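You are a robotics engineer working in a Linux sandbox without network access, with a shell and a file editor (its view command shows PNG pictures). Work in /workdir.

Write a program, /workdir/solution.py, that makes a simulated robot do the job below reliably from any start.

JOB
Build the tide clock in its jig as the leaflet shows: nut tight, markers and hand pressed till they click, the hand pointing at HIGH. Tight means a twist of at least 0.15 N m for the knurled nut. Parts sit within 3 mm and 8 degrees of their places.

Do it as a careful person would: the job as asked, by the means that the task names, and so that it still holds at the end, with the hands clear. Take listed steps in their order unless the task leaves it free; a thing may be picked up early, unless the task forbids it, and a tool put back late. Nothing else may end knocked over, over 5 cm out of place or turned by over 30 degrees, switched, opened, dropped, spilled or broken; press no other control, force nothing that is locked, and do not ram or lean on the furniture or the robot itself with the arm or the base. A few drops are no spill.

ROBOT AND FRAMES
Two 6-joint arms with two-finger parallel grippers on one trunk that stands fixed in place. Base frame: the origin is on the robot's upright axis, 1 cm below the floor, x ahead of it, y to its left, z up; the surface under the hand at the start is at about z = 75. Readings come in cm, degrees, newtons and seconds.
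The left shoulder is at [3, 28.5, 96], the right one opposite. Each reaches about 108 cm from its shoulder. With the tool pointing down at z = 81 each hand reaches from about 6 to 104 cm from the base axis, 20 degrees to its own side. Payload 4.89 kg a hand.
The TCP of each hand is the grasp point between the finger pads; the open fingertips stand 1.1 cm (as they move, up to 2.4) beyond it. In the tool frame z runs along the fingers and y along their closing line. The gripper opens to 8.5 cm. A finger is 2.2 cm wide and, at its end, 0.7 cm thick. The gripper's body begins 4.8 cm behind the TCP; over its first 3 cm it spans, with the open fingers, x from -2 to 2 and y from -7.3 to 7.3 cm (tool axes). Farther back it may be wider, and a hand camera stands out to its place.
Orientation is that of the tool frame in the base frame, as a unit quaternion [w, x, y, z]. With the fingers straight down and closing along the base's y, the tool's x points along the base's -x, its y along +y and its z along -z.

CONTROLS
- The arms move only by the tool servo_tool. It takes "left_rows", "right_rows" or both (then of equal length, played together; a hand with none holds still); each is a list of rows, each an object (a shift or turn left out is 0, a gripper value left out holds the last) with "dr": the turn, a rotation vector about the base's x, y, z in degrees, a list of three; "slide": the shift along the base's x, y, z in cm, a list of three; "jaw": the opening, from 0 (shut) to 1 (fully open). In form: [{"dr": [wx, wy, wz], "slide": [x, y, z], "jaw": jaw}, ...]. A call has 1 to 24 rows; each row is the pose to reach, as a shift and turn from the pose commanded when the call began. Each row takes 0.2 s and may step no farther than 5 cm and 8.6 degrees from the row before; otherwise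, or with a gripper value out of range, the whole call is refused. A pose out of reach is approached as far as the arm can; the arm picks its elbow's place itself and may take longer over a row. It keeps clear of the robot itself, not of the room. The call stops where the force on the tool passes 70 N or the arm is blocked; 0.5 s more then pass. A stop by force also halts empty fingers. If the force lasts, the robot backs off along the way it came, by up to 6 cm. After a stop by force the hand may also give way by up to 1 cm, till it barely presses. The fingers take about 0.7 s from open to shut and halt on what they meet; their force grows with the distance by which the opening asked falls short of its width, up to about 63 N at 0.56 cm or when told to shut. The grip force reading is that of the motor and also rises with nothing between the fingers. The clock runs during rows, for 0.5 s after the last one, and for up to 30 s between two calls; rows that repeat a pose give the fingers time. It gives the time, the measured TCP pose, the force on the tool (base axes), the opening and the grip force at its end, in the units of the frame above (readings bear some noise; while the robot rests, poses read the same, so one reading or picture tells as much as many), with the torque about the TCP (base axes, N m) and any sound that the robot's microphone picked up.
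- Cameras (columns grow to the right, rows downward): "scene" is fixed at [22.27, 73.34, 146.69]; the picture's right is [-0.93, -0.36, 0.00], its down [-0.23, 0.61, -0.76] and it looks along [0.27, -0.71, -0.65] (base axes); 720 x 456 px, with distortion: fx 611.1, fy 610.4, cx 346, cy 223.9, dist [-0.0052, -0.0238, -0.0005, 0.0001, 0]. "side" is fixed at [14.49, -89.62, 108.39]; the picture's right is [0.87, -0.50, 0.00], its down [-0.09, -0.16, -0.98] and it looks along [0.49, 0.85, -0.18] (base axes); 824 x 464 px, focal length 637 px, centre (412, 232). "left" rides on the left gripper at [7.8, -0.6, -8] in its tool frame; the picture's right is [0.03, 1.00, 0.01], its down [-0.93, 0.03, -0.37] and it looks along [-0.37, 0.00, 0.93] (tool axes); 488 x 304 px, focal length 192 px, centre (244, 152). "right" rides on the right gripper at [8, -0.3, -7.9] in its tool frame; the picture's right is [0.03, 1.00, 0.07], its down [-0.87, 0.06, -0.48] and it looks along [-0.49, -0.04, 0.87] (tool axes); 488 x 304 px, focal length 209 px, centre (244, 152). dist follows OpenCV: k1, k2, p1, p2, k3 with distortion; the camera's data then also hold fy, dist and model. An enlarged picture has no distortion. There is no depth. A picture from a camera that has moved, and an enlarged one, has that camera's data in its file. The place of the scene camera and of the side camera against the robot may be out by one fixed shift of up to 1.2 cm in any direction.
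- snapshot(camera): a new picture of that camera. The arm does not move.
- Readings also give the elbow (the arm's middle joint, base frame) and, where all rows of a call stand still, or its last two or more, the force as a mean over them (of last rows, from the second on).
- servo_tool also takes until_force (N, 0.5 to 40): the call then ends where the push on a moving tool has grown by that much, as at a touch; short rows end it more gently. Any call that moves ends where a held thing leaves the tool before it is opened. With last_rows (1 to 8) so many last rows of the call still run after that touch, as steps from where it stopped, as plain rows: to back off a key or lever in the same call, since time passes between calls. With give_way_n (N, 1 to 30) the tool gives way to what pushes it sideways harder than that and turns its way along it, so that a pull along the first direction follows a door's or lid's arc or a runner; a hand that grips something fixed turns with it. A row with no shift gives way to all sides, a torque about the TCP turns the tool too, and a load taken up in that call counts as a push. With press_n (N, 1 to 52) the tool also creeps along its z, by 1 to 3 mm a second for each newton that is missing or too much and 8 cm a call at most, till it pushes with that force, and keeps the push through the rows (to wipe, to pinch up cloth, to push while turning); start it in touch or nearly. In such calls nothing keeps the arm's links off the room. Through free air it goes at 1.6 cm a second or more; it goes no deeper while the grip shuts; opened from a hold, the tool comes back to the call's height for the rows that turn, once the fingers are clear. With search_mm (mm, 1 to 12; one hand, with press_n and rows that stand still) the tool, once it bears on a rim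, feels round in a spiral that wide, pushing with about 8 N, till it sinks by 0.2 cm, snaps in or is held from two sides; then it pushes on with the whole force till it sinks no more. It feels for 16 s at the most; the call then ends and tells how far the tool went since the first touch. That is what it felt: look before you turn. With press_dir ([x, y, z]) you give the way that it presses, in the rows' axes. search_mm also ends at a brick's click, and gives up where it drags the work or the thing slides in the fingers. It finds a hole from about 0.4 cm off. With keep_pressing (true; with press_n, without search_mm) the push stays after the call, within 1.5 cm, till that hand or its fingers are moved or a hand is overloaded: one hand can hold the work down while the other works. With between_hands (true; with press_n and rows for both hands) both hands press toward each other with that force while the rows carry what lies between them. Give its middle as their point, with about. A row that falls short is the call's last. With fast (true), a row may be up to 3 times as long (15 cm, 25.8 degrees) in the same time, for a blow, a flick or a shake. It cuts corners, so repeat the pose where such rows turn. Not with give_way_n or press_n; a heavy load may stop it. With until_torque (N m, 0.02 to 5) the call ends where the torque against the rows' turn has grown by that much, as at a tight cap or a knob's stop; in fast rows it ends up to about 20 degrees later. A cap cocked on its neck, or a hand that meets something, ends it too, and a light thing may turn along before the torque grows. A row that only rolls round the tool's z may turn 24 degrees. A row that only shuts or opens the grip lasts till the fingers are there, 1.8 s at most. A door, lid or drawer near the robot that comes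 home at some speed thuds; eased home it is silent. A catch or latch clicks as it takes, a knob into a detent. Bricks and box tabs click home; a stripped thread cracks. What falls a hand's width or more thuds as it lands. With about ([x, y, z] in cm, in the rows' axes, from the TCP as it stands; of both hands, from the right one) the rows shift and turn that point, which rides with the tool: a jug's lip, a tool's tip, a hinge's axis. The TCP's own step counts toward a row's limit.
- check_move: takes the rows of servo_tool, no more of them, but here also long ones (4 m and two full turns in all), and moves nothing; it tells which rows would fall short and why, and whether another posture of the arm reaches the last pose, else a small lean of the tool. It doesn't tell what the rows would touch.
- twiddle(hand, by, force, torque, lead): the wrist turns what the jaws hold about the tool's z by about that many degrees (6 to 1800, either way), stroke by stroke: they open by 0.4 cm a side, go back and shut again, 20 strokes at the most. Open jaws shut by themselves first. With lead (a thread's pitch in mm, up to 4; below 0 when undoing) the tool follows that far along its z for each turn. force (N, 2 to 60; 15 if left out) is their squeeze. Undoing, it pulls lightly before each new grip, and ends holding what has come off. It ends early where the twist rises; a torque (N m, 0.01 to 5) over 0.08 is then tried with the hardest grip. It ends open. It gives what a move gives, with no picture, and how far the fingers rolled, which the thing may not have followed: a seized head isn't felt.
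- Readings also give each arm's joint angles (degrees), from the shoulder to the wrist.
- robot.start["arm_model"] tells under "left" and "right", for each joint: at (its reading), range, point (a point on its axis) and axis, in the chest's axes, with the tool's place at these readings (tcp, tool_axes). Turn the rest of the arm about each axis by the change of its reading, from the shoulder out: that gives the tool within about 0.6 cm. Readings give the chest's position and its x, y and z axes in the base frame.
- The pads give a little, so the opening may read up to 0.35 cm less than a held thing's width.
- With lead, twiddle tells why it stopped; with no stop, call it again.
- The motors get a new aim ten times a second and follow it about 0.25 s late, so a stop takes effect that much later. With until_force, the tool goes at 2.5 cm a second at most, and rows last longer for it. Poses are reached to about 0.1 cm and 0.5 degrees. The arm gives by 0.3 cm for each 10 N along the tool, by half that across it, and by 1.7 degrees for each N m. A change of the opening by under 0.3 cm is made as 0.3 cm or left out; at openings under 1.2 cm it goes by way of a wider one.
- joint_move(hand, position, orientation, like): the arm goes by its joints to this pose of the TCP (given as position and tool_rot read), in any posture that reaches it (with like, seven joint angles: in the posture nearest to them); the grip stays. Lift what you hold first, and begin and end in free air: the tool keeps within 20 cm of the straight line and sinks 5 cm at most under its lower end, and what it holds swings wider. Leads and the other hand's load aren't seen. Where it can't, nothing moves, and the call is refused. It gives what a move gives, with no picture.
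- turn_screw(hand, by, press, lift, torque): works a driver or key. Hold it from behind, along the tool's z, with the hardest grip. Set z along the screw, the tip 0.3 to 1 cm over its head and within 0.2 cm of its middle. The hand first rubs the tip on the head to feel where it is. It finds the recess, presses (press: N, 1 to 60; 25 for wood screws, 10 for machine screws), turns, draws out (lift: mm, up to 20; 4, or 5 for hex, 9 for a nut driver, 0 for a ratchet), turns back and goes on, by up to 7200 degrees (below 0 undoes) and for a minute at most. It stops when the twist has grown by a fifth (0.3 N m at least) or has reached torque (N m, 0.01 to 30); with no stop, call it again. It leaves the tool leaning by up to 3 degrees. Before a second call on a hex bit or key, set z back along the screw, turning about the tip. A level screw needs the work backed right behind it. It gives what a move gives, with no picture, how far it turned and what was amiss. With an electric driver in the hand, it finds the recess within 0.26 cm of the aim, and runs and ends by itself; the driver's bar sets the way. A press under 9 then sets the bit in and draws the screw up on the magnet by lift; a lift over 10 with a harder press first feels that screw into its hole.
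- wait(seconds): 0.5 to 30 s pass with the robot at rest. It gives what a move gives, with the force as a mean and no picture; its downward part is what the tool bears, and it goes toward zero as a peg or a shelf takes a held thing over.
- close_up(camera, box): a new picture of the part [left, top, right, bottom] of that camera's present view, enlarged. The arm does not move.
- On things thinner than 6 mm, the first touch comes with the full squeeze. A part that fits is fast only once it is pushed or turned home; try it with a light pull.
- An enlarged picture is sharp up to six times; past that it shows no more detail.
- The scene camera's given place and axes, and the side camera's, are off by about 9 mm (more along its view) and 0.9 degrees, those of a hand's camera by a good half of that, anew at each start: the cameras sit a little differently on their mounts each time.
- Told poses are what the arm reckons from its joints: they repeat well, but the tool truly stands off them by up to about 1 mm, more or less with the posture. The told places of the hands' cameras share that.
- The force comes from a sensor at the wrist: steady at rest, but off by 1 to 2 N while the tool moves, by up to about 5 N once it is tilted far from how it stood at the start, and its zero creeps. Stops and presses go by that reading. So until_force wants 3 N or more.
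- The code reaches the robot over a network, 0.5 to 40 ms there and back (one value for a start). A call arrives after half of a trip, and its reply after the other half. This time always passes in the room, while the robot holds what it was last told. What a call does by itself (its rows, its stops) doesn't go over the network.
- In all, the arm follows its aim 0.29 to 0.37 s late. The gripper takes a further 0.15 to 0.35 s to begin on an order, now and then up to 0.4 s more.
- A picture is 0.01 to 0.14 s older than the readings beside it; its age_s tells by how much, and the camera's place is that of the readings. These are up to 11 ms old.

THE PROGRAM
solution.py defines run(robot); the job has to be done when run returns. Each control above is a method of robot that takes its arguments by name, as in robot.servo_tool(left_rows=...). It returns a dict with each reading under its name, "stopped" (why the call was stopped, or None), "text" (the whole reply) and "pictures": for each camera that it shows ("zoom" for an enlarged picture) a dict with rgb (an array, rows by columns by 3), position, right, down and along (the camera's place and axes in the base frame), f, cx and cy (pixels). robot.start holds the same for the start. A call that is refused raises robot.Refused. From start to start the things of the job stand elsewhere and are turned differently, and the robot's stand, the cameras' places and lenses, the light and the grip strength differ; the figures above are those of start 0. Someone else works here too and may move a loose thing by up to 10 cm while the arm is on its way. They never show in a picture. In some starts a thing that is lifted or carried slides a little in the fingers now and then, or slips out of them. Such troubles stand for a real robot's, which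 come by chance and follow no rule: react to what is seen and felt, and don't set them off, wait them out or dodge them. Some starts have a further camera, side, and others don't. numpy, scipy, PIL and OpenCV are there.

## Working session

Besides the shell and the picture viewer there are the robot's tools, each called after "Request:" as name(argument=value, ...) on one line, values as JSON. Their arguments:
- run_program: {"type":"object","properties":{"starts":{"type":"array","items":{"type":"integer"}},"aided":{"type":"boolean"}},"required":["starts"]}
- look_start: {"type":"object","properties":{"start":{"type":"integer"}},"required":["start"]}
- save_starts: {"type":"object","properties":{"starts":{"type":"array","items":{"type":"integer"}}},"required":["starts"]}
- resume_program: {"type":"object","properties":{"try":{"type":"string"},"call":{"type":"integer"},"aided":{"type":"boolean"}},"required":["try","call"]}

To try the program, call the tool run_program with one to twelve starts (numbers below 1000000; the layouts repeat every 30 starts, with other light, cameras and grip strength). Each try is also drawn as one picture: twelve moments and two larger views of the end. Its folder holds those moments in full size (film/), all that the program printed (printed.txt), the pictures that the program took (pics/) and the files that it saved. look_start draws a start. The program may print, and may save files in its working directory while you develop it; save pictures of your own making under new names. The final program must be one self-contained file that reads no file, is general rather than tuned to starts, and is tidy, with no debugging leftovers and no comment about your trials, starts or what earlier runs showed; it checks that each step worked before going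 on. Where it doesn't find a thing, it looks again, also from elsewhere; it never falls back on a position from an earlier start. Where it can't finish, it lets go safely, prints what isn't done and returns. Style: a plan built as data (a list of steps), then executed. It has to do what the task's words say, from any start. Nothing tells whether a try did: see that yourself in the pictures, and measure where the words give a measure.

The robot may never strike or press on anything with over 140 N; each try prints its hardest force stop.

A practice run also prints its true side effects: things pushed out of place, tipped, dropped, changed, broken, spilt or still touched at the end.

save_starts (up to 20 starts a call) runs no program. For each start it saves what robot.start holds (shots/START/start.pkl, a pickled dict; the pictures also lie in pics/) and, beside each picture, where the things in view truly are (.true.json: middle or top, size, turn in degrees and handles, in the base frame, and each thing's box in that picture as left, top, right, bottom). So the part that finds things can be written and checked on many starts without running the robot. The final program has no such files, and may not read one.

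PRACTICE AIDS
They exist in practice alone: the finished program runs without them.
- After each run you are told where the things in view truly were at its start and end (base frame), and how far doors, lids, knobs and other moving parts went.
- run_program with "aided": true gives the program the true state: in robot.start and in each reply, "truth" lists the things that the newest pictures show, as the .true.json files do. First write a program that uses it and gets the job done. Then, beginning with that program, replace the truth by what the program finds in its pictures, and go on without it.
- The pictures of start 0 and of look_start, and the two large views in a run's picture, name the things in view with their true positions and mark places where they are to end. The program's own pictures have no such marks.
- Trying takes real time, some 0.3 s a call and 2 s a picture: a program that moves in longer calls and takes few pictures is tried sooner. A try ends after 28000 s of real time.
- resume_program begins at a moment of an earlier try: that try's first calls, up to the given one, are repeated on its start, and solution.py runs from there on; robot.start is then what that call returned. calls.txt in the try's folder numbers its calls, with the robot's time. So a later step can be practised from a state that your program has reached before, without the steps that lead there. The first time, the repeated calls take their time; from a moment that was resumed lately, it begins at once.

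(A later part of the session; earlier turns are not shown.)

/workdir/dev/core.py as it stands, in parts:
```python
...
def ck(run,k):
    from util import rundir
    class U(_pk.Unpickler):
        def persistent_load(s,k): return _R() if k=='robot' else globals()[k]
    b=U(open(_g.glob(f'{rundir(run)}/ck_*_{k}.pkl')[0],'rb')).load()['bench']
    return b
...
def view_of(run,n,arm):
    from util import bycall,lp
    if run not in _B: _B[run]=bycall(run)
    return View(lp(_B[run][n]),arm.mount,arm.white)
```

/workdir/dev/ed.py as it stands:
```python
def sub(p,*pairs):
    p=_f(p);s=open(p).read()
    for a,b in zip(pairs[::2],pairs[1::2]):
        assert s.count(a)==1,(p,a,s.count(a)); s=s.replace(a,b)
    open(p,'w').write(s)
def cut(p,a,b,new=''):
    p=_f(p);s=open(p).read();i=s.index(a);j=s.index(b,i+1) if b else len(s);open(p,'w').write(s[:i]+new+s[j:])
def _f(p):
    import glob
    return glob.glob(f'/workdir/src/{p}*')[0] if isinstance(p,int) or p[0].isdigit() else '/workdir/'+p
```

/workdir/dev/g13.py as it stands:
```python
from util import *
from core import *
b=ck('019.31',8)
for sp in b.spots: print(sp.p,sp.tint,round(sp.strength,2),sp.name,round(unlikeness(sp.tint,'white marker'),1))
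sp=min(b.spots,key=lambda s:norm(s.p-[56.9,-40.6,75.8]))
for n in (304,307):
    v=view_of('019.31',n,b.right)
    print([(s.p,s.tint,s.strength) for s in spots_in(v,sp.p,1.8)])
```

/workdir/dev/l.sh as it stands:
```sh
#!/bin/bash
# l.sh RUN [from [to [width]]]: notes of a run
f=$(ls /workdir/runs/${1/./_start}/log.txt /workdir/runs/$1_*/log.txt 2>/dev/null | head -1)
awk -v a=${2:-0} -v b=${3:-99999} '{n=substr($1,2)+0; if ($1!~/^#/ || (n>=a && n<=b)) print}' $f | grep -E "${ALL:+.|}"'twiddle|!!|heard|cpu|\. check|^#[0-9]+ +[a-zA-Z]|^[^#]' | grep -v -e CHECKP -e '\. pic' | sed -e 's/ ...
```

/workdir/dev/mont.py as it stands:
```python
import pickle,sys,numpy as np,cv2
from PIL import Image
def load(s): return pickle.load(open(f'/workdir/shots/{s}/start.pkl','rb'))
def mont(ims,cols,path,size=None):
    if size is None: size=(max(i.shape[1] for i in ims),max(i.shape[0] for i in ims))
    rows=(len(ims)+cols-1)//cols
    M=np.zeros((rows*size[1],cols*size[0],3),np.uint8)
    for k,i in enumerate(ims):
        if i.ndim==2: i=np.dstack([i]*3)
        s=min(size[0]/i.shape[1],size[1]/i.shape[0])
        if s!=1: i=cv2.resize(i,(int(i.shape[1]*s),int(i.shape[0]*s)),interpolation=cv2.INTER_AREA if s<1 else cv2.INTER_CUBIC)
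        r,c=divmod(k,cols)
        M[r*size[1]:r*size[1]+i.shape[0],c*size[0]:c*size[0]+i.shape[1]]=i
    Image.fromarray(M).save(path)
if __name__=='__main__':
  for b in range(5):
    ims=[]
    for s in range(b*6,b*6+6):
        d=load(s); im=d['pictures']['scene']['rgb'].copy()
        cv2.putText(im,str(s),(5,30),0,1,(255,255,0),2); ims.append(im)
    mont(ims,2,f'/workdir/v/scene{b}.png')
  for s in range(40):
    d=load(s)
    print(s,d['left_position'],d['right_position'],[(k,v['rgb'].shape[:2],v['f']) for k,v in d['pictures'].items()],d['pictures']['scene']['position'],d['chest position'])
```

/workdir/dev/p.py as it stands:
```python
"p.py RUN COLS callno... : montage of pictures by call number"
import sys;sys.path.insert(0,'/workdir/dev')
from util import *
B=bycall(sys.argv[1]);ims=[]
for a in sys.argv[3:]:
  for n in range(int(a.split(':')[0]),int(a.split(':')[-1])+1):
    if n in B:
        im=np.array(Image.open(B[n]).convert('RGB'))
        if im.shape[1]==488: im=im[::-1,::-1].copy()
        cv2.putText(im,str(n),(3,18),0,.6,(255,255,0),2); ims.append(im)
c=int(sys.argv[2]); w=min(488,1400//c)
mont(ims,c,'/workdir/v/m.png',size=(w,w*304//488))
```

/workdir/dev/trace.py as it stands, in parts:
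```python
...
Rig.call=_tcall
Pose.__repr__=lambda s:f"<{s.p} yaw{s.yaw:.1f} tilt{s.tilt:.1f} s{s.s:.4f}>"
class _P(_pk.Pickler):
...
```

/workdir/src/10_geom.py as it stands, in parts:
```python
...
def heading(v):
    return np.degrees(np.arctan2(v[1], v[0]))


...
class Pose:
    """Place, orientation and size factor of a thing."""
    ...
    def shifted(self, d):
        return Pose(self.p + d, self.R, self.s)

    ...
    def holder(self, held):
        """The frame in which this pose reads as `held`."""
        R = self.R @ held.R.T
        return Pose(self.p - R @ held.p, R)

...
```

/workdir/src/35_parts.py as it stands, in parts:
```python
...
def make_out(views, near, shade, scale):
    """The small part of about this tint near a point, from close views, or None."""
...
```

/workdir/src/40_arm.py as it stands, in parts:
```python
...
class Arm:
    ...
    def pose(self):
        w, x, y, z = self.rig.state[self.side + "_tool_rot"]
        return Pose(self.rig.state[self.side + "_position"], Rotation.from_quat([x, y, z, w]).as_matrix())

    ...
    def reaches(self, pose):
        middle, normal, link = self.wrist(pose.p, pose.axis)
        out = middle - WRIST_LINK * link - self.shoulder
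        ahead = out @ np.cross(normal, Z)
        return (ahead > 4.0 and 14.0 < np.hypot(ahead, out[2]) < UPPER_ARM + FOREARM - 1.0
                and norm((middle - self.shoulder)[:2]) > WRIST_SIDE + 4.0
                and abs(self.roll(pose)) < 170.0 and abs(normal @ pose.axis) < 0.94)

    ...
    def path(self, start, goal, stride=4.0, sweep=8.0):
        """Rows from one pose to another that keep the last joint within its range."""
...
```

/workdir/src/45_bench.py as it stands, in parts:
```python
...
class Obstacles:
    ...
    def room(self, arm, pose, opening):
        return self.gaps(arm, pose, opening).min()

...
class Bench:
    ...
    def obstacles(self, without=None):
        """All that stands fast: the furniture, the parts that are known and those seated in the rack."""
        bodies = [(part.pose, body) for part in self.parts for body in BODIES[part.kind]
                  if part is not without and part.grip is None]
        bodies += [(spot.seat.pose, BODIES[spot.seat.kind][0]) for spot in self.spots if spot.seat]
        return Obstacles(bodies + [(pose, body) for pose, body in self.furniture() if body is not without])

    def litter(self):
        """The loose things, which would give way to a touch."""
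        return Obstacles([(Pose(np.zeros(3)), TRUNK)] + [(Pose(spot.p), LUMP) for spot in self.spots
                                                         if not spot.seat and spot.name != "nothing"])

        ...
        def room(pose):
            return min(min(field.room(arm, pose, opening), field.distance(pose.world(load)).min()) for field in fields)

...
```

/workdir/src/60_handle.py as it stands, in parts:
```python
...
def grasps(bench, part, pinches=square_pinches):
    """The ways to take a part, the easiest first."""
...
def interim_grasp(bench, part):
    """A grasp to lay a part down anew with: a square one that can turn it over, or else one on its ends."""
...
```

```bash
cd /workdir && dev/l.sh 019.35 0 99999 250 | head -20; python dev/p.py 019.35 3 30:48
```

```text
#10 dial <[49.1 15.67 79.7 ] yaw4.1 tilt0.0> 0.617 1
#13 jig? <[46.39 -6.85 75.53] yaw-2.9 tilt0.0> 0.939
#29 calibrated left 5 [-0.61 0.32 0.01 -0.08 -0.45 -0.27] <[49.53 14.72 80.28] yaw4.3 tilt0.1> 0.024 0.650 [-0.09 -0.09]
#35 jig <[46.79 -7.91 75.93] yaw-2.8 tilt0.0> 0.958
#41 leaflet <[15.53 -0.44 -1.34] yaw0.4 tilt59.6> 0.976
#45 leaflet reads 1.000 ['blue', 'aqua', 'aqua', 'white', 'aqua', 'aqua', 'brown', 'green', 'green', 'white', 'green', 'green'] [{'blue', 'white'}, {'aqua', 'white'}, {'white', 'green'}] [-0.42 0.75 -0.72 0.07 -0.72 0.06 -0.03 -0.03 -0.73 0.06 -0.73 
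#45 SETBACK stock the leaflet could not be read
#51 dial <[49.57 14.54 79.44] yaw4.3 tilt0.0> 0.599 1
#54 jig? <[46.86 -7.93 75.05] yaw-2.7 tilt0.0> 0.951
#70 calibrated left 5 [-0.59 0.3 -0.02 -0.09 -0.48 -0.23] <[49.53 14.73 80.3 ] yaw4.2 tilt0.1> 0.021 0.652 [-0.09 -0.09]
#76 jig <[46.79 -7.91 75.89] yaw-2.8 tilt0.0> 0.965
#82 leaflet <[15.52 -0.42 -1.33] yaw0.4 tilt59.6> 0.979
#86 leaflet reads 1.000 ['blue', 'aqua', 'aqua', 'white', 'aqua', 'aqua', 'brown', 'green', 'green', 'white', 'green', 'green'] [{'blue', 'white'}, {'aqua', 'white'}, {'white', 'green'}] [-0.4 0.76 -0.72 0.07 -0.73 0.07 -0.03 -0.03 -0.73 0.07 -0.72 0
#86 SETBACK stock the leaflet could not be read
#92 dial <[49.56 14.52 79.4 ] yaw4.2 tilt0.0> 0.622 1
#95 jig? <[46.83 -7.9 75.05] yaw-2.8 tilt0.0> 0.963
#111 calibrated left 5 [-0.59 0.32 -0.03 -0.07 -0.48 -0.27] <[49.54 14.71 80.29] yaw4.2 tilt0.1> 0.019 0.660 [-0.09 -0.09]
#117 jig <[46.78 -7.92 75.94] yaw-2.7 tilt0.0> 0.955
#123 leaflet <[15.55 -0.43 -1.38] yaw0.5 tilt59.6> 0.979
#127 leaflet reads 1.000 ['blue', 'aqua', 'aqua', 'white', 'aqua', 'aqua', 'brown', 'green', 'green', 'white', 'green', 'green'] [{'blue', 'white'}, {'aqua', 'white'}, {'white', 'green'}] [-0.42 0.76 -0.72 0.07 -0.72 0.07 -0.03 -0.03 -0.71 0.07 -0.73
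```

View /workdir/v/m.png

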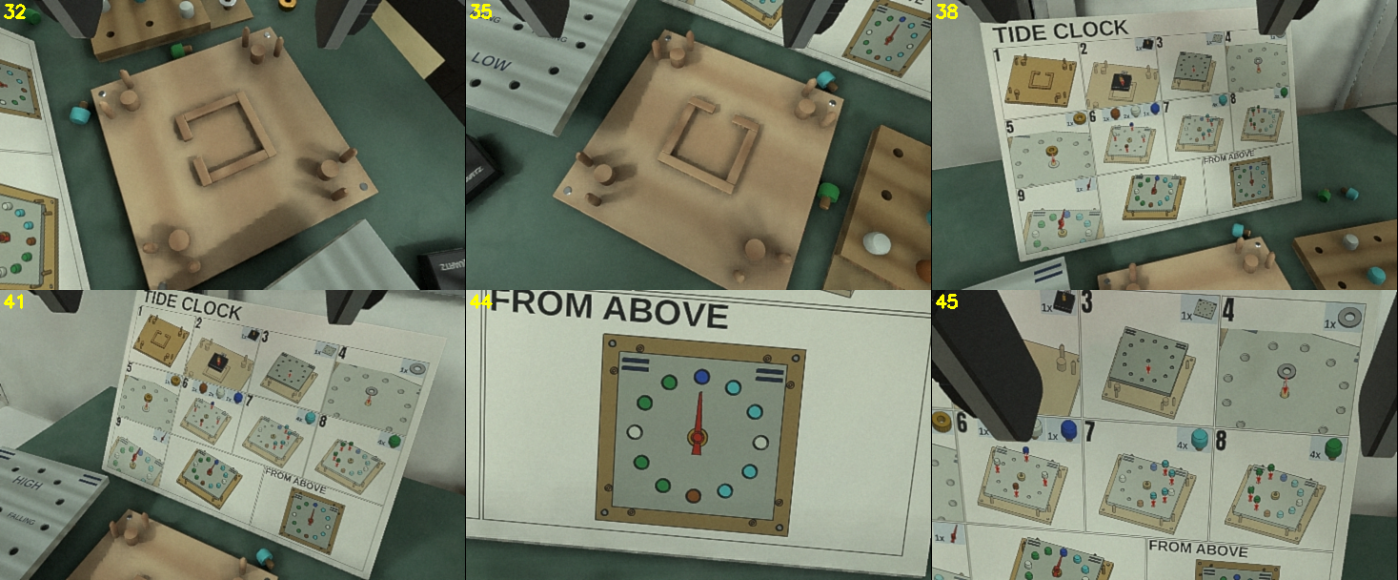

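```bash
cd /workdir && dev/l.sh 019.34 298 99999 190 | grep -v -e stands -e regauge -e ' seat' -e proud -e pressed -e heard | head -70
```

```text
#298 made out marker <[ 62.19 -43.38 74.96] yaw-53.7 tilt90.0> 0.976 [-0.01 -0.01]
#298 take white marker <[ 62.19 -43.38 74.96] yaw-53.7 tilt90.0> right <[ 61.93 -43. 76.98] yaw96.3 tilt180.0> 22.291 3.431 False
#303 gripped 2.320 1.651
#304 lay down white marker <[41.87 12.63 75. ] yaw39.4 tilt85.9>
#316 made out marker <[42.1 12.88 74.98] yaw-119.0 tilt90.0> 0.738 [-0.01 -0.01]
#316 take white marker <[42.1 12.88 74.98] yaw-119.0 tilt90.0> right <[43.86 11.9 76.61] yaw151.0 tilt135.0> -2.166 2.751 True
#321 gripped 1.600 1.651
#322 bring white marker <[58.84 5.23 80.08] yaw-143.9 tilt135.1> 9.547
#329 felt [0. 0. 0.] [0. 0. 0.] 0.405 0.308 [0.5 0.6 2.9]
#340 STEP press the aqua marker in at 1 o'clock
#340 take aqua marker <[ 62.13 -25.07 75.65] yaw0.0 tilt0.0> right <[ 62.13 -25.07 78.26] yaw180.0 tilt180.0> -1.348 2.751 True
#345 gripped 1.600 1.651
#346 bring aqua marker <[66.72 -3.39 80.64] yaw-116.0 tilt179.8> 11.039
#355 felt [0. 0. 0.] [-0.02 -0.02 0. ] 0.007 -0.107 [-0.7 -0.7 3.1]
#366 STEP press the aqua marker in at 2 o'clock
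#366 take aqua marker <[ 67.66 -27.91 75.65] yaw0.0 tilt0.0> right <[ 67.66 -27.91 78.26] yaw180.0 tilt180.0> -1.395 2.751 True
#371 gripped 1.640 1.651
#372 bring aqua marker <[64.48 -6. 80.62] yaw-145.5 tilt179.9> 11.049
#381 felt [0. 0. 0.] [0. 0. 0.] 0.019 -0.107 [-0.4 0.1 3.2]
#392 STEP press the aqua marker in at 4 o'clock
#392 take aqua marker <[ 70.75 -22.52 75.65] yaw0.0 tilt0.0> right <[ 70.75 -22.52 78.26] yaw150.0 tilt180.0> -0.557 2.751 True
#397 gripped 1.600 1.651
#398 bring aqua marker <[57.76 -6.52 80.62] yaw-176.2 tilt179.9> 11.051
#406 felt [0. 0. 0.] [0. 0. 0.] 0.028 -0.068 [-1.1 0.5 3.1]
#417 STEP press the aqua marker in at 5 o'clock
#423 made out marker <[ 84.31 -27.96 75.22] yaw138.5 tilt90.0> 0.992 [-0.59 0.01]
#423 take aqua marker <[ 84.31 -27.96 75.22] yaw138.5 tilt90.0> right <[ 82.83 -28.68 77.38] yaw-161.5 tilt155.0> -8.141 3.044 False
#423 SETBACK press the aqua marker in at 5 o'clock no clear way for the right arm
#431 made out marker <[ 84.34 -27.96 75.16] yaw-41.5 tilt90.0> 1.000 [-0.58 0.02]
#431 take aqua marker <[ 84.34 -27.96 75.16] yaw-41.5 tilt90.0> right <[ 82.86 -28.69 77.32] yaw-161.5 tilt155.0> -7.806 3.045 False
#431 SETBACK press the aqua marker in at 5 o'clock no clear way for the right arm
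#439 made out marker <[ 84.35 -27.95 75.14] yaw-41.5 tilt90.0> 1.000 [-0.58 0.02]
#439 take aqua marker <[ 84.35 -27.95 75.14] yaw-41.5 tilt90.0> right <[ 82.86 -28.68 77.29] yaw-161.5 tilt155.0> -7.679 3.043 False
#439 SETBACK press the aqua marker in at 5 o'clock no clear way for the right arm
#441 Traceback (most recent call last):
 File "solution.py", line 2105, in run
 persist(b,*step)
 ~~~~~~~^^^^^^^^^
 File "solution.py", line 2027, in persist
 raise Setback(setback) from None
<run_path>.Setback: no clear way for the right arm
```

```bash
cd /workdir && dev/l.sh 019.32 200 99999 210 | grep -v -e stands -e regauge -e ' seat' -e proud -e pressed -e heard | head -70
```

```text
#201 . t324.9 twiddle R[48.6 13.09 81.02] F[-0.3 0.3 0.2] T[-0.05 -0.04 -0.01] w3.47 g0.0 {'fingers rolled': 1040.0, 'strokes': 7}
#204 . t405.6 twiddle R[48.66 13.01 80.67] F[0.1 0.1 0.2] T[-0.01 0.03 -0.02] w3.47 g0.0 {'stopped': 'the twist at the wrist rose to the torque asked for', 'fingers rolled': 982.0, 'strokes': 8}
#212 dial measured right <[48.51 13.09 77.76] yaw5.5 tilt0.3> 0.971
#215 STEP press the blue marker in at 12 o'clock
#215 take blue marker <[ 57.88 -13.92 75.23] yaw0.0 tilt0.0> right <[ 57.88 -13.92 77.89] yaw-165.0 tilt180.0> -2.378 2.908 True
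#220 gripped 1.760 1.808
#221 bring blue marker <[55.84 13.81 80.47] yaw-144.4 tilt179.9> 7.966
#230 felt [0. 0. 0.] [0. 0. 0.] 0.094 -0.236 [-1.4 -1.1 6.2]
#241 STEP press the white marker in at 3 o'clock
#241 take white marker <[ 53. -13.55 75.23] yaw0.0 tilt0.0> right <[ 53. -13.55 77.89] yaw-150.0 tilt180.0> -1.902 2.908 True
#246 gripped 1.760 1.808
#247 bring white marker <[49.23 5.79 80.42] yaw-144.5 tilt179.9> 8.766
#257 felt [0. 0. 0.] [-0.02 -0.03 0. ] 0.096 -0.185 [-1.1 -1. 7.2]
#268 STEP press the brown marker in at 6 o'clock
#268 take brown marker <[48.47 -8.5 75.23] yaw0.0 tilt0.0> right <[48.47 -8.5 77.89] yaw-150.0 tilt180.0> -2.017 2.908 True
#273 gripped 1.760 1.808
#274 bring brown marker <[41.17 12.34 80.41] yaw-129.5 tilt179.9> 9.028
#283 felt [0. 0. 0.] [0. 0. 0.] 0.046 -0.205 [-0.2 -0.4 3.9]
#294 STEP press the white marker in at 9 o'clock
#300 made out marker <[64.43 -5.94 74.41] yaw83.3 tilt90.0> 0.881 [-0. -0.01]
#300 take white marker <[64.43 -5.94 74.41] yaw83.3 tilt90.0> right <[62.7 -5.74 76.21] yaw173.3 tilt150.0> 9.163 2.908 True
#304 gripped 1.790 1.808
#305 bring white marker <[46.73 21.81 79.54] yaw-52.8 tilt120.2> 9.843
#313 felt [0. 0. 0.] [0. 0. 0.] 0.365 0.349 [ 0.2 -0.3 2.1]
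#324 STEP press the aqua marker in at 1 o'clock
#324 take aqua marker <[ 47.75 -17.85 75.23] yaw0.0 tilt0.0> right <[ 47.75 -17.85 77.89] yaw-105.0 tilt180.0> -1.378 2.908 True
#329 gripped 1.760 1.808
#330 bring aqua marker <[55.16 10.01 80.37] yaw-129.3 tilt179.9> 10.126
#339 felt [0. 0. 0.] [0. 0. 0.] 0.137 -0.114 [-0.5 -1.1 5.5]
#350 STEP press the aqua marker in at 2 o'clock
#356 made out marker <[44.99 -0.5 74.44] yaw-163.9 tilt90.0> 0.851 [-0.6 0.14]
#356 take aqua marker <[44.99 -0.5 74.44] yaw-163.9 tilt90.0> right <[45.36 -0.89 76.6 ] yaw121.1 tilt155.0> 34.850 3.083 False
#362 gripped 1.480 1.808
#363 SETBACK press the aqua marker in at 2 o'clock a part was lost or stopped while it was carried
#371 made out marker <[44.84 -0.31 74.46] yaw-161.1 tilt90.0> 0.815 [-0.59 0.14]
#371 take aqua marker <[44.84 -0.31 74.46] yaw-161.1 tilt90.0> right <[44.75 -0.84 76.61] yaw-86.1 tilt155.0> 31.816 3.086 False
#375 gripped 1.760 1.808
#376 lay down aqua marker <[32.91 31.72 74.43] yaw173.4 tilt86.9>
#388 made out marker <[32.85 31.87 74.44] yaw8.2 tilt90.0> 0.900 [-0.56 0.14]
#388 take aqua marker <[32.85 31.87 74.44] yaw8.2 tilt90.0> right <[32.66 33.18 76.27] yaw-81.8 tilt165.0> -3.689 2.908 True
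#393 gripped 1.720 1.808
#394 lay down aqua marker <[32.91 31.72 74.43] yaw-2.0 tilt85.0>
#406 made out marker <[32.94 31.83 74.43] yaw149.8 tilt90.0> 0.827 [-0.6 0.14]
#415 dial measured left <[48.55 13.14 77.84] yaw5.1 tilt0.5> 0.701
#415 take aqua marker <[32.94 31.83 74.43] yaw149.8 tilt90.0> left <[33.98 33.6 76.06] yaw-120.2 tilt135.0> 57.094 2.908 True
#420 gripped 1.720 1.808
#421 bring aqua marker <[51.37 6.27 79.94] yaw-148.1 tilt134.9> 11.535
#428 felt [0. 0. 0.] [0. 0. 0.] 0.372 0.339 [ 0.3 -0.6 -0.3]
#439 STEP press the aqua marker in at 4 o'clock
#445 made out marker <[63.14 4.46 74.51] yaw128.6 tilt90.0> 0.954 [-0.57 0.14]
#445 take aqua marker <[63.14 4.46 74.51] yaw128.6 tilt90.0> left <[63.35 4.62 76.33] yaw-141.4 tilt165.0> 4.233 2.908 True
#449 SETBACK press the aqua marker in at 4 o'clock the fingers met something beside the aqua marker
#457 made out marker <[63.13 4.47 74.5 ] yaw-51.5 tilt90.0> 0.950 [-0.58 0.14]
#457 take aqua marker <[63.13 4.47 74.5 ] yaw-51.5 tilt90.0> left <[63.33 4.63 76.33] yaw-141.5 tilt165.0> 4.345 2.908 True
#462 gripped 1.790 1.808
#463 lay down aqua marker <[32.91 31.72 74.43] yaw127.7 tilt86.9>
#475 made out marker <[33.61 32.19 74.5 ] yaw-150.2 tilt90.0> 0.957 [-0.58 0.15]
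#477 take aqua marker <[33.61 32.19 74.5 ] yaw-150.2 tilt90.0> right <[32.74 33.71 76.3 ] yaw-60.2 tilt150.0> 54.946 2.908 True
#478 . check right hand would fall short: row 22, 23, 24 (row 22: the arm would meet the other arm; short by 0.4 cm and 0.0 degrees; no clear posture reaches the last pose from here; it does with the tool turne
#478 SETBACK press the aqua marker in at 4 o'clock no clear way for the right arm
#484 made out marker <[33.57 32.18 74.46] yaw29.6 tilt90.0> 0.922 [-0.57 0.14]
#484 take aqua marker <[33.57 32.18 74.46] yaw29.6 tilt90.0> right <[32.7 33.7 76.26] yaw119.6 tilt150.0> -3.256 2.908 True
#485 . check right hand would fall short: row 12, 13, 14, 15, 16, 17, 18, 19, 20, 21, 22, 23, 24 (row 12: the arm would meet the other arm; short by 0.2 cm and 5.0 degrees; no clear posture reaches the last pos
#486 . check right hand would fall short: row 10, 11, 12, 13, 14, 15, 16, 17, 18, 19, 20, 21, 22, 23, 24 (row 10: the arm would meet the other arm; short by 0.0 cm and 3.0 degrees; no clear posture reaches the 
#487 . check right hand would fall short: row 11, 12, 13, 14, 15, 16, 17, 18, 19, 20, 21, 22, 23, 24 (row 11: the arm would meet the other arm; short by 0.1 cm and 7.0 degrees; no clear posture reaches the last
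#488 . check right hand would fall short: row 17, 18, 19, 20, 21, 22, 23, 24 (row 17: the arm would meet the other arm; short by 0.1 cm and 9.0 degrees; no clear posture reaches the last pose from here; it does
#489 . check right hand would fall short: row 20, 21, 22, 23, 24 (row 20: joint 6 at its end (1 is at the shoulder); short by 0.7 cm and 62.0 degrees; no clear posture reaches the last pose from here; it does w
#490 . check right hand would fall short: row 19, 20, 21, 22, 23, 24 (row 19: joint 6 at its end (1 is at the shoulder); short by 0.6 cm and 58.0 degrees; no clear posture reaches the last pose from here; it do
#491 . check right hand would fall short: row 19, 20, 23, 24 (row 19: joint 6 at its end (1 is at the shoulder); short by 0.6 cm and 67.0 degrees; no clear posture reaches the last pose from here; it does with 
#491 SETBACK press the aqua marker in at 4 o'clock no clear way for the right arm
```

```bash
cd /workdir/dev && cat >> core.py <<'EOF'
def _rep(s):
    if 20<s.tilt<160: return f"<{s.p.round(2)} axis{heading(s.axis):.1f} tilt{s.tilt:.1f}>"
    return f"<{s.p.round(2)} yaw{s.yaw:.1f} tilt{s.tilt:.1f}>"
Pose.__repr__=_rep
def fake(b,**poses):
    st=b.rig.state=b.rig.state or {}
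    for a in b.rig.arms:
        if a.side in poses: a.aim=poses[a.side]
        x,y,z,w=Rotation.from_matrix(a.aim.R).as_quat()
        st.update({a.side+'_tool_rot':[w,x,y,z],a.side+'_position':a.aim.p,a.side+'_width':8.5,a.side+'_force':[0,0,0]})
def hand_of(run,n,arm):
    return view_of(run,n,arm).told.holder(arm.bracket)
EOF
python - <<'EOF'
import sys;sys.path.insert(0,'.')
from ed import *
sub('dev/trace.py','Pose.__repr__=lambda s:f"<{s.p} yaw{s.yaw:.1f} tilt{s.tilt:.1f} s{s.s:.4f}>"','Pose.__repr__=lambda s:f"<{s.p} "+(f"axis{heading(s.axis):.0f}" if 12<s.tilt<168 else f"yaw{s.yaw:.1f}")+f" tilt{s.tilt:.1f}>"')
EOF
ls ../runs/019_start34/*.pkl | xargs -n1 basename | tr '\n' ' '
cat > h1.py <<'EOF'
from util import *
from core import *
b=ck('019.34',12)
arm=b.right
fake(b,right=hand_of('019.34',423,arm))
print(b.jig,b.leaflet,b.rack,arm.aim)
sp=min(b.spots,key=lambda s:norm(s.p-[84,-28,75.8]))
part=make_out([view_of('019.34',n,arm) for n in (420,423)],sp.p,sp.tint,b.scale)
b.spots.remove(sp); b.parts.append(part)
print([(s.p,s.name) for s in b.spots])
print(len(grasps(b,part)))
g=interim_grasp(b,part);print(g)
goal=g.pose.shifted(3*Z)
ob=b.obstacles()
print(ob.room(arm,goal,8.5),ob.room(arm,goal,g.opening),arm.reaches(goal),[arm.reaches(goal.shifted(k*Z)) for k in range(0,20,2)])
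for p in arm.path(arm.aim,goal,1.5): print(p,arm.reaches(p),round(ob.room(arm,p,8.5),2),round(b.litter().room(arm,p,8.5),2))
EOF
python h1.py; python p.py 019.34 3 151 420 423
```

```text
ck_118_2.pkl ck_154_3.pkl ck_176_4.pkl ck_214_5.pkl ck_240_6.pkl ck_266_7.pkl ck_292_8.pkl ck_340_9.pkl ck_366_10.pkl ck_392_11.pkl ck_417_12.pkl ck_45_0.pkl ck_77_1.pkl <[60.61 -0.36 75.3 ] yaw3.2 tilt0.0> <[75.12 -0.46 73.96] axis-176.8 tilt59.7> <[ 67.05 -25.85  75.65] yaw16.5 tilt0.0> <[ 84.75 -28.67  84.63] yaw119.8 tilt166.8>
made out marker <[ 84.31 -27.96  75.22] axis-131.5 tilt90.0> 0.992 [-0.591  0.015]
[(array([ 50.811, -11.427,  74.976]), None), (array([ 52.119, -10.169,  78.856]), None), (array([ 54.191, -32.404,  74.976]), None), (array([ 56.13 , -33.027,  74.976]), None), (array([ 58.876, -32.711,  75.276]), None), (array([ 65.416, -11.496,  74.976]), None), (array([ 68.617, -16.934,  76.446]), None), (array([69.046, -9.571, 78.856]), None), (array([ 69.526, -18.397,  76.235]), 'green marker'), (array([70.62 , -5.237, 76.086]), None), (array([ 71.255, -10.52 ,  74.976]), None), (array([ 71.968, -26.636,  76.235]), 'green marker'), (array([ 75.323, -31.947,  76.446]), None)]
0
Grasp(cost=np.float64(-8.141246247905233), arm=<core.Arm object at 0x7f0194812850>, pose=<[ 82.83 -28.68  77.38] axis18.5 tilt155.0>, opening=np.float64(3.0442579397030958), square=False)
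1.3615227833607184 1.4627371005622467 True [np.True_, np.True_, np.True_, np.True_, np.True_, np.True_, np.True_, np.True_, np.True_, np.True_]
<[ 84.58 -28.67  84.25] yaw126.7 tilt167.3> True 0.8 6.9
<[ 84.4  -28.67  83.86] yaw133.6 tilt167.4> True 0.46 6.59
<[ 84.23 -28.67  83.47] yaw140.5 tilt167.1> True -0.0 6.36
<[ 84.05 -28.68  83.09] yaw147.5 tilt166.3> True -0.57 6.22
<[ 83.88 -28.68  82.7 ] yaw154.5 tilt165.3> True -0.93 6.19
<[ 83.7  -28.68  82.31] yaw161.5 tilt163.9> True -1.03 6.25
<[ 83.53 -28.68  81.93] yaw168.7 tilt162.4> True -0.86 6.39
<[ 83.35 -28.68  81.54] yaw175.9 tilt160.7> True -0.45 6.61
<[ 83.18 -28.68  81.16] axis11.8 tilt158.9> True 0.12 6.39
<[ 83.   -28.68  80.77] axis15.4 tilt157.0> True 0.73 5.66
<[ 82.83 -28.68  80.38] axis18.5 tilt155.0> True 1.36 5.05
```

View /workdir/v/m.png

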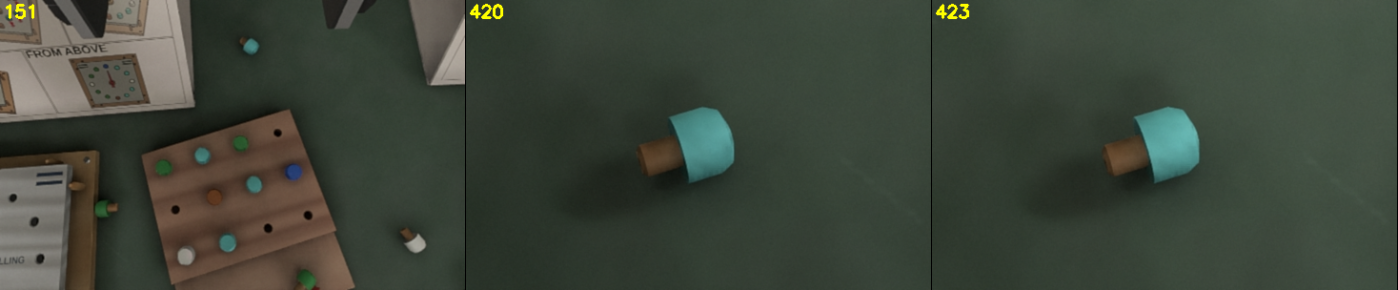

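```bash
cd /workdir/dev && cat >> h1.py <<'EOF'
print('---')
for k in range(0,24,3): print(k,[ (arm.reaches(p.shifted(k*Z)),round(ob.room(arm,p.shifted(k*Z),8.5),2)) for p in (arm.aim,goal)])
EOF
python h1.py | sed -n '/---/,$p'; ALL=1 ./l.sh 019.32 445 463 200;  ALL=1 ./l.sh 019.32 356 363 200; python p.py 019.32 3 353 356 360 445 448 460
```

```text
---
0 [(np.True_, np.float64(1.18)), (np.True_, np.float64(1.36))]
3 [(np.True_, np.float64(1.18)), (np.True_, np.float64(1.46))]
6 [(np.True_, np.float64(1.42)), (np.True_, np.float64(1.97))]
9 [(np.True_, np.float64(2.16)), (np.True_, np.float64(3.32))]
12 [(np.True_, np.float64(2.55)), (np.True_, np.float64(4.51))]
15 [(np.True_, np.float64(3.5)), (np.True_, np.float64(5.83))]
18 [(np.True_, np.float64(5.5)), (np.True_, np.float64(7.23))]
21 [(np.True_, np.float64(6.58)), (np.True_, np.float64(8.66))]
#445 made out marker <[63.14 4.46 74.51] yaw128.6 tilt90.0> 0.954 [-0.57 0.14]
#445 take aqua marker <[63.14 4.46 74.51] yaw128.6 tilt90.0> left <[63.35 4.62 76.33] yaw-141.4 tilt165.0> 4.233 2.908 True
#447 . t763.9 L[63.4 4.56 79.35] F[1.1 0.4 0.3] T[-0.04 0.1 -0.03] w2.89 g0.1 
#448 stands aqua marker [-0. 0.01 0. ] 1.000
#449 . t767.1 {'until_force': 4} L[63.32 4.65 76.78] F[ 0.9 -0.1 1.9] T[ 0.06 0.06 -0.04] w2.89 g0.4 {'stopped': 'stopped in row 13 (left hand): FORCE'}
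#449 SETBACK press the aqua marker in at 4 o'clock the fingers met something beside the aqua marker
#450 . t768.4 L[63.31 4.65 76.78] F[ 0.6 -0.1 0.8] T[ 0.04 0. -0.03] w3.47 g0.0 
#451 . t770.3 L[63.33 4.62 80.77] F[ 1.7 -0.9 0. ] T[ 0.14 0.19 -0.06] w3.47 g0.2 
#453 . t774.9 L[62.49 1.45 84.77] F[ 1.5 -0.1 0.6] T[ 0.04 0.2 -0.03] w8.5 g0.1 
#456 . t779.1 L[65.04 5.21 84.82] F[ 1.1 -0.6 0.1] T[ 0.12 0.12 -0.01] w8.5 g0.1 
#457 made out marker <[63.13 4.47 74.5 ] yaw-51.5 tilt90.0> 0.950 [-0.58 0.14]
#457 take aqua marker <[63.13 4.47 74.5 ] yaw-51.5 tilt90.0> left <[63.33 4.63 76.33] yaw-141.5 tilt165.0> 4.345 2.908 True
#459 . t781.4 L[63.33 4.63 79.34] F[ 0.7 0. -0.1] T[ 0.03 0.05 -0.02] w2.96 g0.2 
#460 stands aqua marker [0. 0.01 0. ] 1.000
#461 . t784.9 {'until_force': 4} L[63.4 4.61 76.39] F[2.2 0. 0.8] T[ 0.07 0.12 -0.05] w2.96 g0.1 
#462 . t786.2 L[63.38 4.61 76.37] F[1.8 0.4 0.6] T[-0.01 0.2 -0.04] w1.79 g18.5 
#462 gripped 1.790 1.808
#463 . t788.5 L[63.38 4.62 79.56] F[ 1.9 -0.4 0.4] T[ 0.08 0.22 -0.09] w1.79 g18.1 
#463 lay down aqua marker <[32.91 31.72 74.43] yaw127.7 tilt86.9>
 File "solution.py", line 2105, in run
 persist(b,*step)
 ~~~~~~~^^^^^^^^^
 File "solution.py", line 2027, in persist
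 raise Setback(setback) from None
<run_path>.Setback: no clear way for the right arm
#356 made out marker <[44.99 -0.5 74.44] yaw-163.9 tilt90.0> 0.851 [-0.6 0.14]
#356 take aqua marker <[44.99 -0.5 74.44] yaw-163.9 tilt90.0> right <[45.36 -0.89 76.6 ] yaw121.1 tilt155.0> 34.850 3.083 False
#358 . t629.7 R[45.39 -0.9 79.62] F[-0.6 -0.7 0.9] T[ 0.06 -0.11 -0.06] w3.16 g0.1 
#359 stands aqua marker [0.01 0.01 0. ] 0.798
#360 . t633.2 {'until_force': 4} R[45.38 -0.97 76.7 ] F[-0.6 -0.7 1.3] T[ 0.04 -0.14 -0.05] w3.16 g0.1 {'stopped': 'stopped in row 14 (right hand): FORCE'}
#361 . t634.3 R[45.36 -0.96 76.8 ] F[-0.5 -1. 1.2] T[ 0.09 -0.11 -0.05] w3.16 g0.1 
#362 . t635.9 R[45.41 -0.99 76.92] F[ 0.5 -2.1 4. ] T[ 0.07 -0.11 -0.06] w1.48 g17.6 
#362 gripped 1.480 1.808
#363 . t636.8 R[45.38 -0.96 77.87] F[-0.7 -0.6 0.7] T[ 0.07 -0.12 -0.07] w0.0 g0.0 {'stopped': 'stopped in row 3 (right hand): the held thing left the tool'}
#363 SETBACK press the aqua marker in at 2 o'clock a part was lost or stopped while it was carried
 File "solution.py", line 2105, in run
 persist(b,*step)
 ~~~~~~~^^^^^^^^^
 File "solution.py", line 2027, in persist
 raise Setback(setback) from None
<run_path>.Setback: no clear way for the right arm
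```

View /workdir/v/m.png

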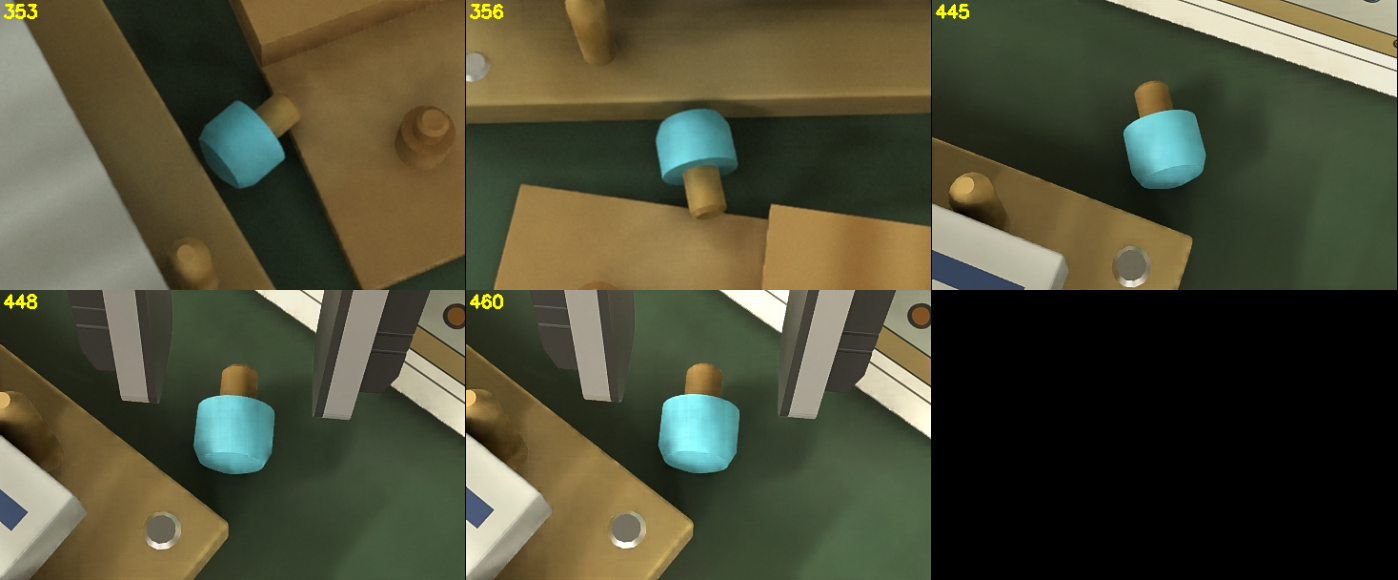

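View /workdir/start0/pics/000_side.png

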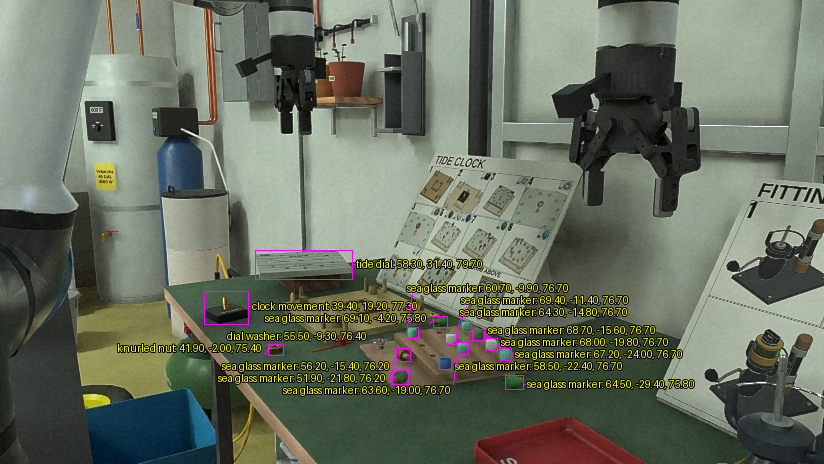

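```bash
cd /workdir/dev && grep -h regauge ../runs/019*/log.txt | sed 's/  */ /g' | cut -c1-130; python g13.py | tail -8;  ./l.sh 019.33 200 99999 200 | grep -e SETB -e 'lay down' -e check -e '!!' | head -20
```

```text
#64 regauge movement [-0. 0.01 -0. ] 0.985 0.788 [-0. 0. 0.] [ 0.17 0.86 -0.03] 0.813
#169 regauge washer [-0.07 0.03 -0.06] 1.007 0.510 [-0.14 -0. -0.14] [0.07 2.36 0.96] 0.820
#197 regauge nut [-0.04 -0.01 -0.03] 1.028 0.877 [-0.02 -0.01 -0.02] [0.23 3.61 2.14] 0.767
#232 regauge blue marker [ 0.01 -0.02 0. ] 0.988 0.962 [ 0.01 -0.04 0.01] [ 1.35 1.1 -0.71] 0.923
#258 regauge white marker [-0.04 -0.01 -0.04] 0.993 0.904 [-0.04 -0.01 -0.04] [0.19 0.71 0.03] 0.887
#284 regauge brown marker [ 0.01 -0.01 0.01] 0.972 1.000 [ 0.02 -0.01 0.02] [-0.51 2.3 1.18] 0.981
#64 regauge movement [ 0. -0. 0.01] 0.988 0.880 [0.01 0. 0.01] [-0.06 0.8 -0.21] 0.887
#164 regauge washer [-0.03 0.01 -0.03] 1.008 0.881 [-0.03 0.01 -0.03] [-0.53 0.63 -1.41] 0.890
#192 regauge nut [-0.01 -0.03 -0.01] 1.017 0.910 [ 0. -0.04 -0. ] [-0.76 3.66 -0.33] 0.810
#224 regauge blue marker [ 0.01 -0.02 0.01] 0.967 0.820 [-0.02 -0.03 -0.02] [ 1.86 -5.41 -1.1 ] 0.979
#250 regauge white marker [ 0.01 -0.02 0.01] 0.984 0.776 [ 0.01 -0.02 0.01] [ 0.19 -0.76 -2.2 ] 0.776
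#277 regauge brown marker [ 0.03 -0.01 0.03] 0.960 1.000 [ 0.04 -0.01 0.03] [-0.69 1.84 -0.93] 0.961
#309 regauge white marker [ 0.03 -0.01 0.03] 1.000 0.704 [0.02 0. 0.02] [-1.99 -1.33 -0.39] 0.717
#333 regauge aqua marker [-0.01 -0.03 -0.01] 0.978 0.902 [-0.05 -0.03 -0.04] [-0.11 -6.81 0.38] 0.980
#424 regauge aqua marker [-0.02 -0.01 -0.01] 0.982 0.836 [-0.01 -0.01 -0.01] [1.89 5.79 1.6 ] 1.000
#63 regauge movement [-0. 0.01 0. ] 0.985 0.904 [0. 0.01 0. ] [-0.1 1.1 -0.11] 0.893
#162 regauge washer [-0.06 0.05 -0.05] 1.015 0.922 [-0.06 0.05 -0.05] [-0.17 -0.19 0.14] 0.922
#190 regauge nut [-0.02 0.09 -0.02] 1.010 0.836 [0.01 0.1 0.01] [ 1.09 3.43 -1.58] 0.856
#222 regauge blue marker [0. 0.05 0. ] 0.983 0.898 [0.01 0.06 0.01] [-0.77 1.63 -0.41] 0.920
#248 regauge white marker [-0.01 0.06 -0. ] 0.990 0.898 [-0.01 0.06 -0. ] [-0.4 0.94 1. ] 0.863
#273 regauge brown marker [0.01 0.07 0.01] 0.975 1.000 [0.02 0.07 0.02] [-0.28 1.83 2.41] 1.000
#305 regauge white marker [0.05 0.03 0.04] 0.977 0.925 [0.06 0.03 0.04] [6.45 2.75 6.75] 0.940
#329 regauge aqua marker [-0.02 0.02 -0.02] 0.979 0.843 [-0.02 0.05 -0.01] [-2.82 -1.25 -0.31] 0.860
#355 regauge aqua marker [0.02 0.07 0.02] 0.982 0.925 [-0.01 0.08 -0.01] [-0.4 -4.4 -0.89] 0.906
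#405 regauge aqua marker [-0.01 0.02 -0. ] 0.961 0.864 [-0.01 0.03 -0.01] [-3.55 -1.59 -2.7 ] 0.889
#452 regauge aqua marker [0.01 0.04 0.01] 1.000 1.000 [-0. 0.04 -0. ] [ 0.73 -2.74 -0.43] 1.000
#476 regauge green marker [-0.04 0.05 -0.03] 0.976 0.981 [-0.03 0.05 -0.02] [-0.06 1.48 2.6 ] 0.981
#501 regauge green marker [0. 0.06 0.01] 0.980 0.981 [0.01 0.06 0.01] [-0.32 1.42 -0.67] 0.962
#549 regauge green marker [0.06 0.05 0.05] 0.995 0.929 [0.04 0.06 0.04] [-2.39 -2.73 0.82] 0.964
#63 regauge movement [-0.02 0.02 -0.01] 0.974 0.778 [-0.01 0.03 -0.01] [-0.07 1.07 -0. ] 0.787
#163 regauge washer [-0.05 -0.02 -0.04] 1.013 0.867 [-0.05 -0.02 -0.04] [ 0.11 0.01 -1.88] 0.846
#191 regauge nut [ 0.01 -0.02 0.01] 1.020 0.889 [ 0.03 -0.01 0.02] [-2.22 4.34 1.17] 0.879
#223 regauge blue marker [0.03 0. 0.03] 0.967 0.905 [0.01 0.01 0.01] [-0.3 -4.57 -0.98] 1.000
#249 regauge white marker [ 0.01 -0.04 0.01] 0.985 0.837 [-0.02 -0.04 -0.01] [-0.57 -5.78 1.84] 0.872
#275 regauge brown marker [ 0.01 -0.01 0.01] 0.959 1.000 [ 0.01 -0.01 0.01] [-0.14 1.05 1.09] 1.000
#325 regauge white marker [0.06 0.04 0.04] 0.962 0.868 [0.07 0.03 0.05] [-5.56 3.29 -3.1 ] 0.945
#349 regauge aqua marker [0.01 0.03 0.01] 0.966 0.878 [-0.02 0.04 -0.02] [-1.1 -5.18 -0.95] 0.973
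#375 regauge aqua marker [0.03 0.05 0.02] 0.968 1.000 [-0. 0.04 -0. ] [ 0.41 -7.16 0.53] 1.000
#401 regauge aqua marker [-0.03 -0.01 -0.02] 0.961 1.000 [-0.07 -0.01 -0.05] [-0.32 -7.71 -0.91] 0.975
[ 50.705 -14.417  75.652] [-0.15  -0.268] 0.36 None 1.8
[ 52.047 -27.181  77.169] [-0.688  0.148] 1.07 aqua marker 4.1
[ 53.331 -17.785  77.169] [-0.945 -0.483] 1.17 green marker 6.2
[ 54.023 -14.48   75.652] [-0.039 -0.381] 0.31 None 2.3
[52.744 -2.829 79.962] [-0.014 -0.019] 0.22 None 0.1
[53.54  -6.453 79.962] [-0.01  -0.013] 0.17 None 0.1
[(array([ 56.136, -40.826,  75.652]), array([ 0.196, -0.564], dtype=float32), np.float32(0.55663127))]
[(array([ 56.154, -40.766,  75.652]), array([ 0.196, -0.534], dtype=float32), np.float32(0.51986533))]
#384 lay down aqua marker <[43.57 17.68 74.03] yaw139.8 tilt85.9>
#432 lay down aqua marker <[43.57 17.68 74.03] yaw161.6 tilt85.2>
#529 lay down green marker <[45.37 19.86 74.02] yaw-78.2 tilt84.9>
#575 lay down green marker <[45.37 19.86 74.03] yaw-119.3 tilt90.2>
#591 !! . t916.6 {'until_force': 4} R[44.01 21.5 78.55] F[-2.1 -0.2 -1.1] T[-0.07 -0.34 0.09] w2.88 g0.0 {'right hand out of reach, approached as far as the arm can': 'row 3 (row 3: the arm would meet
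#592 SETBACK press the green marker in at 11 o'clock the green marker was not gripped
#604 !! . t934.2 {'until_force': 4} R[43.99 21.55 78.52] F[-1.7 0.6 -1.1] T[-0.13 -0.29 0. ] w2.84 g0.1 {'right hand out of reach, approached as far as the arm can': 'row 2 (row 2: the arm would meet 
#605 SETBACK press the green marker in at 11 o'clock the green marker was not gripped
#617 !! . t951.9 {'until_force': 4} R[43.95 21.49 78.46] F[-1.6 0. -1.9] T[-0.12 -0.37 0.05] w2.92 g0.0 {'right hand out of reach, approached as far as the arm can': 'row 3 (row 3: the arm would meet 
#618 SETBACK press the green marker in at 11 o'clock the green marker was not gripped
```

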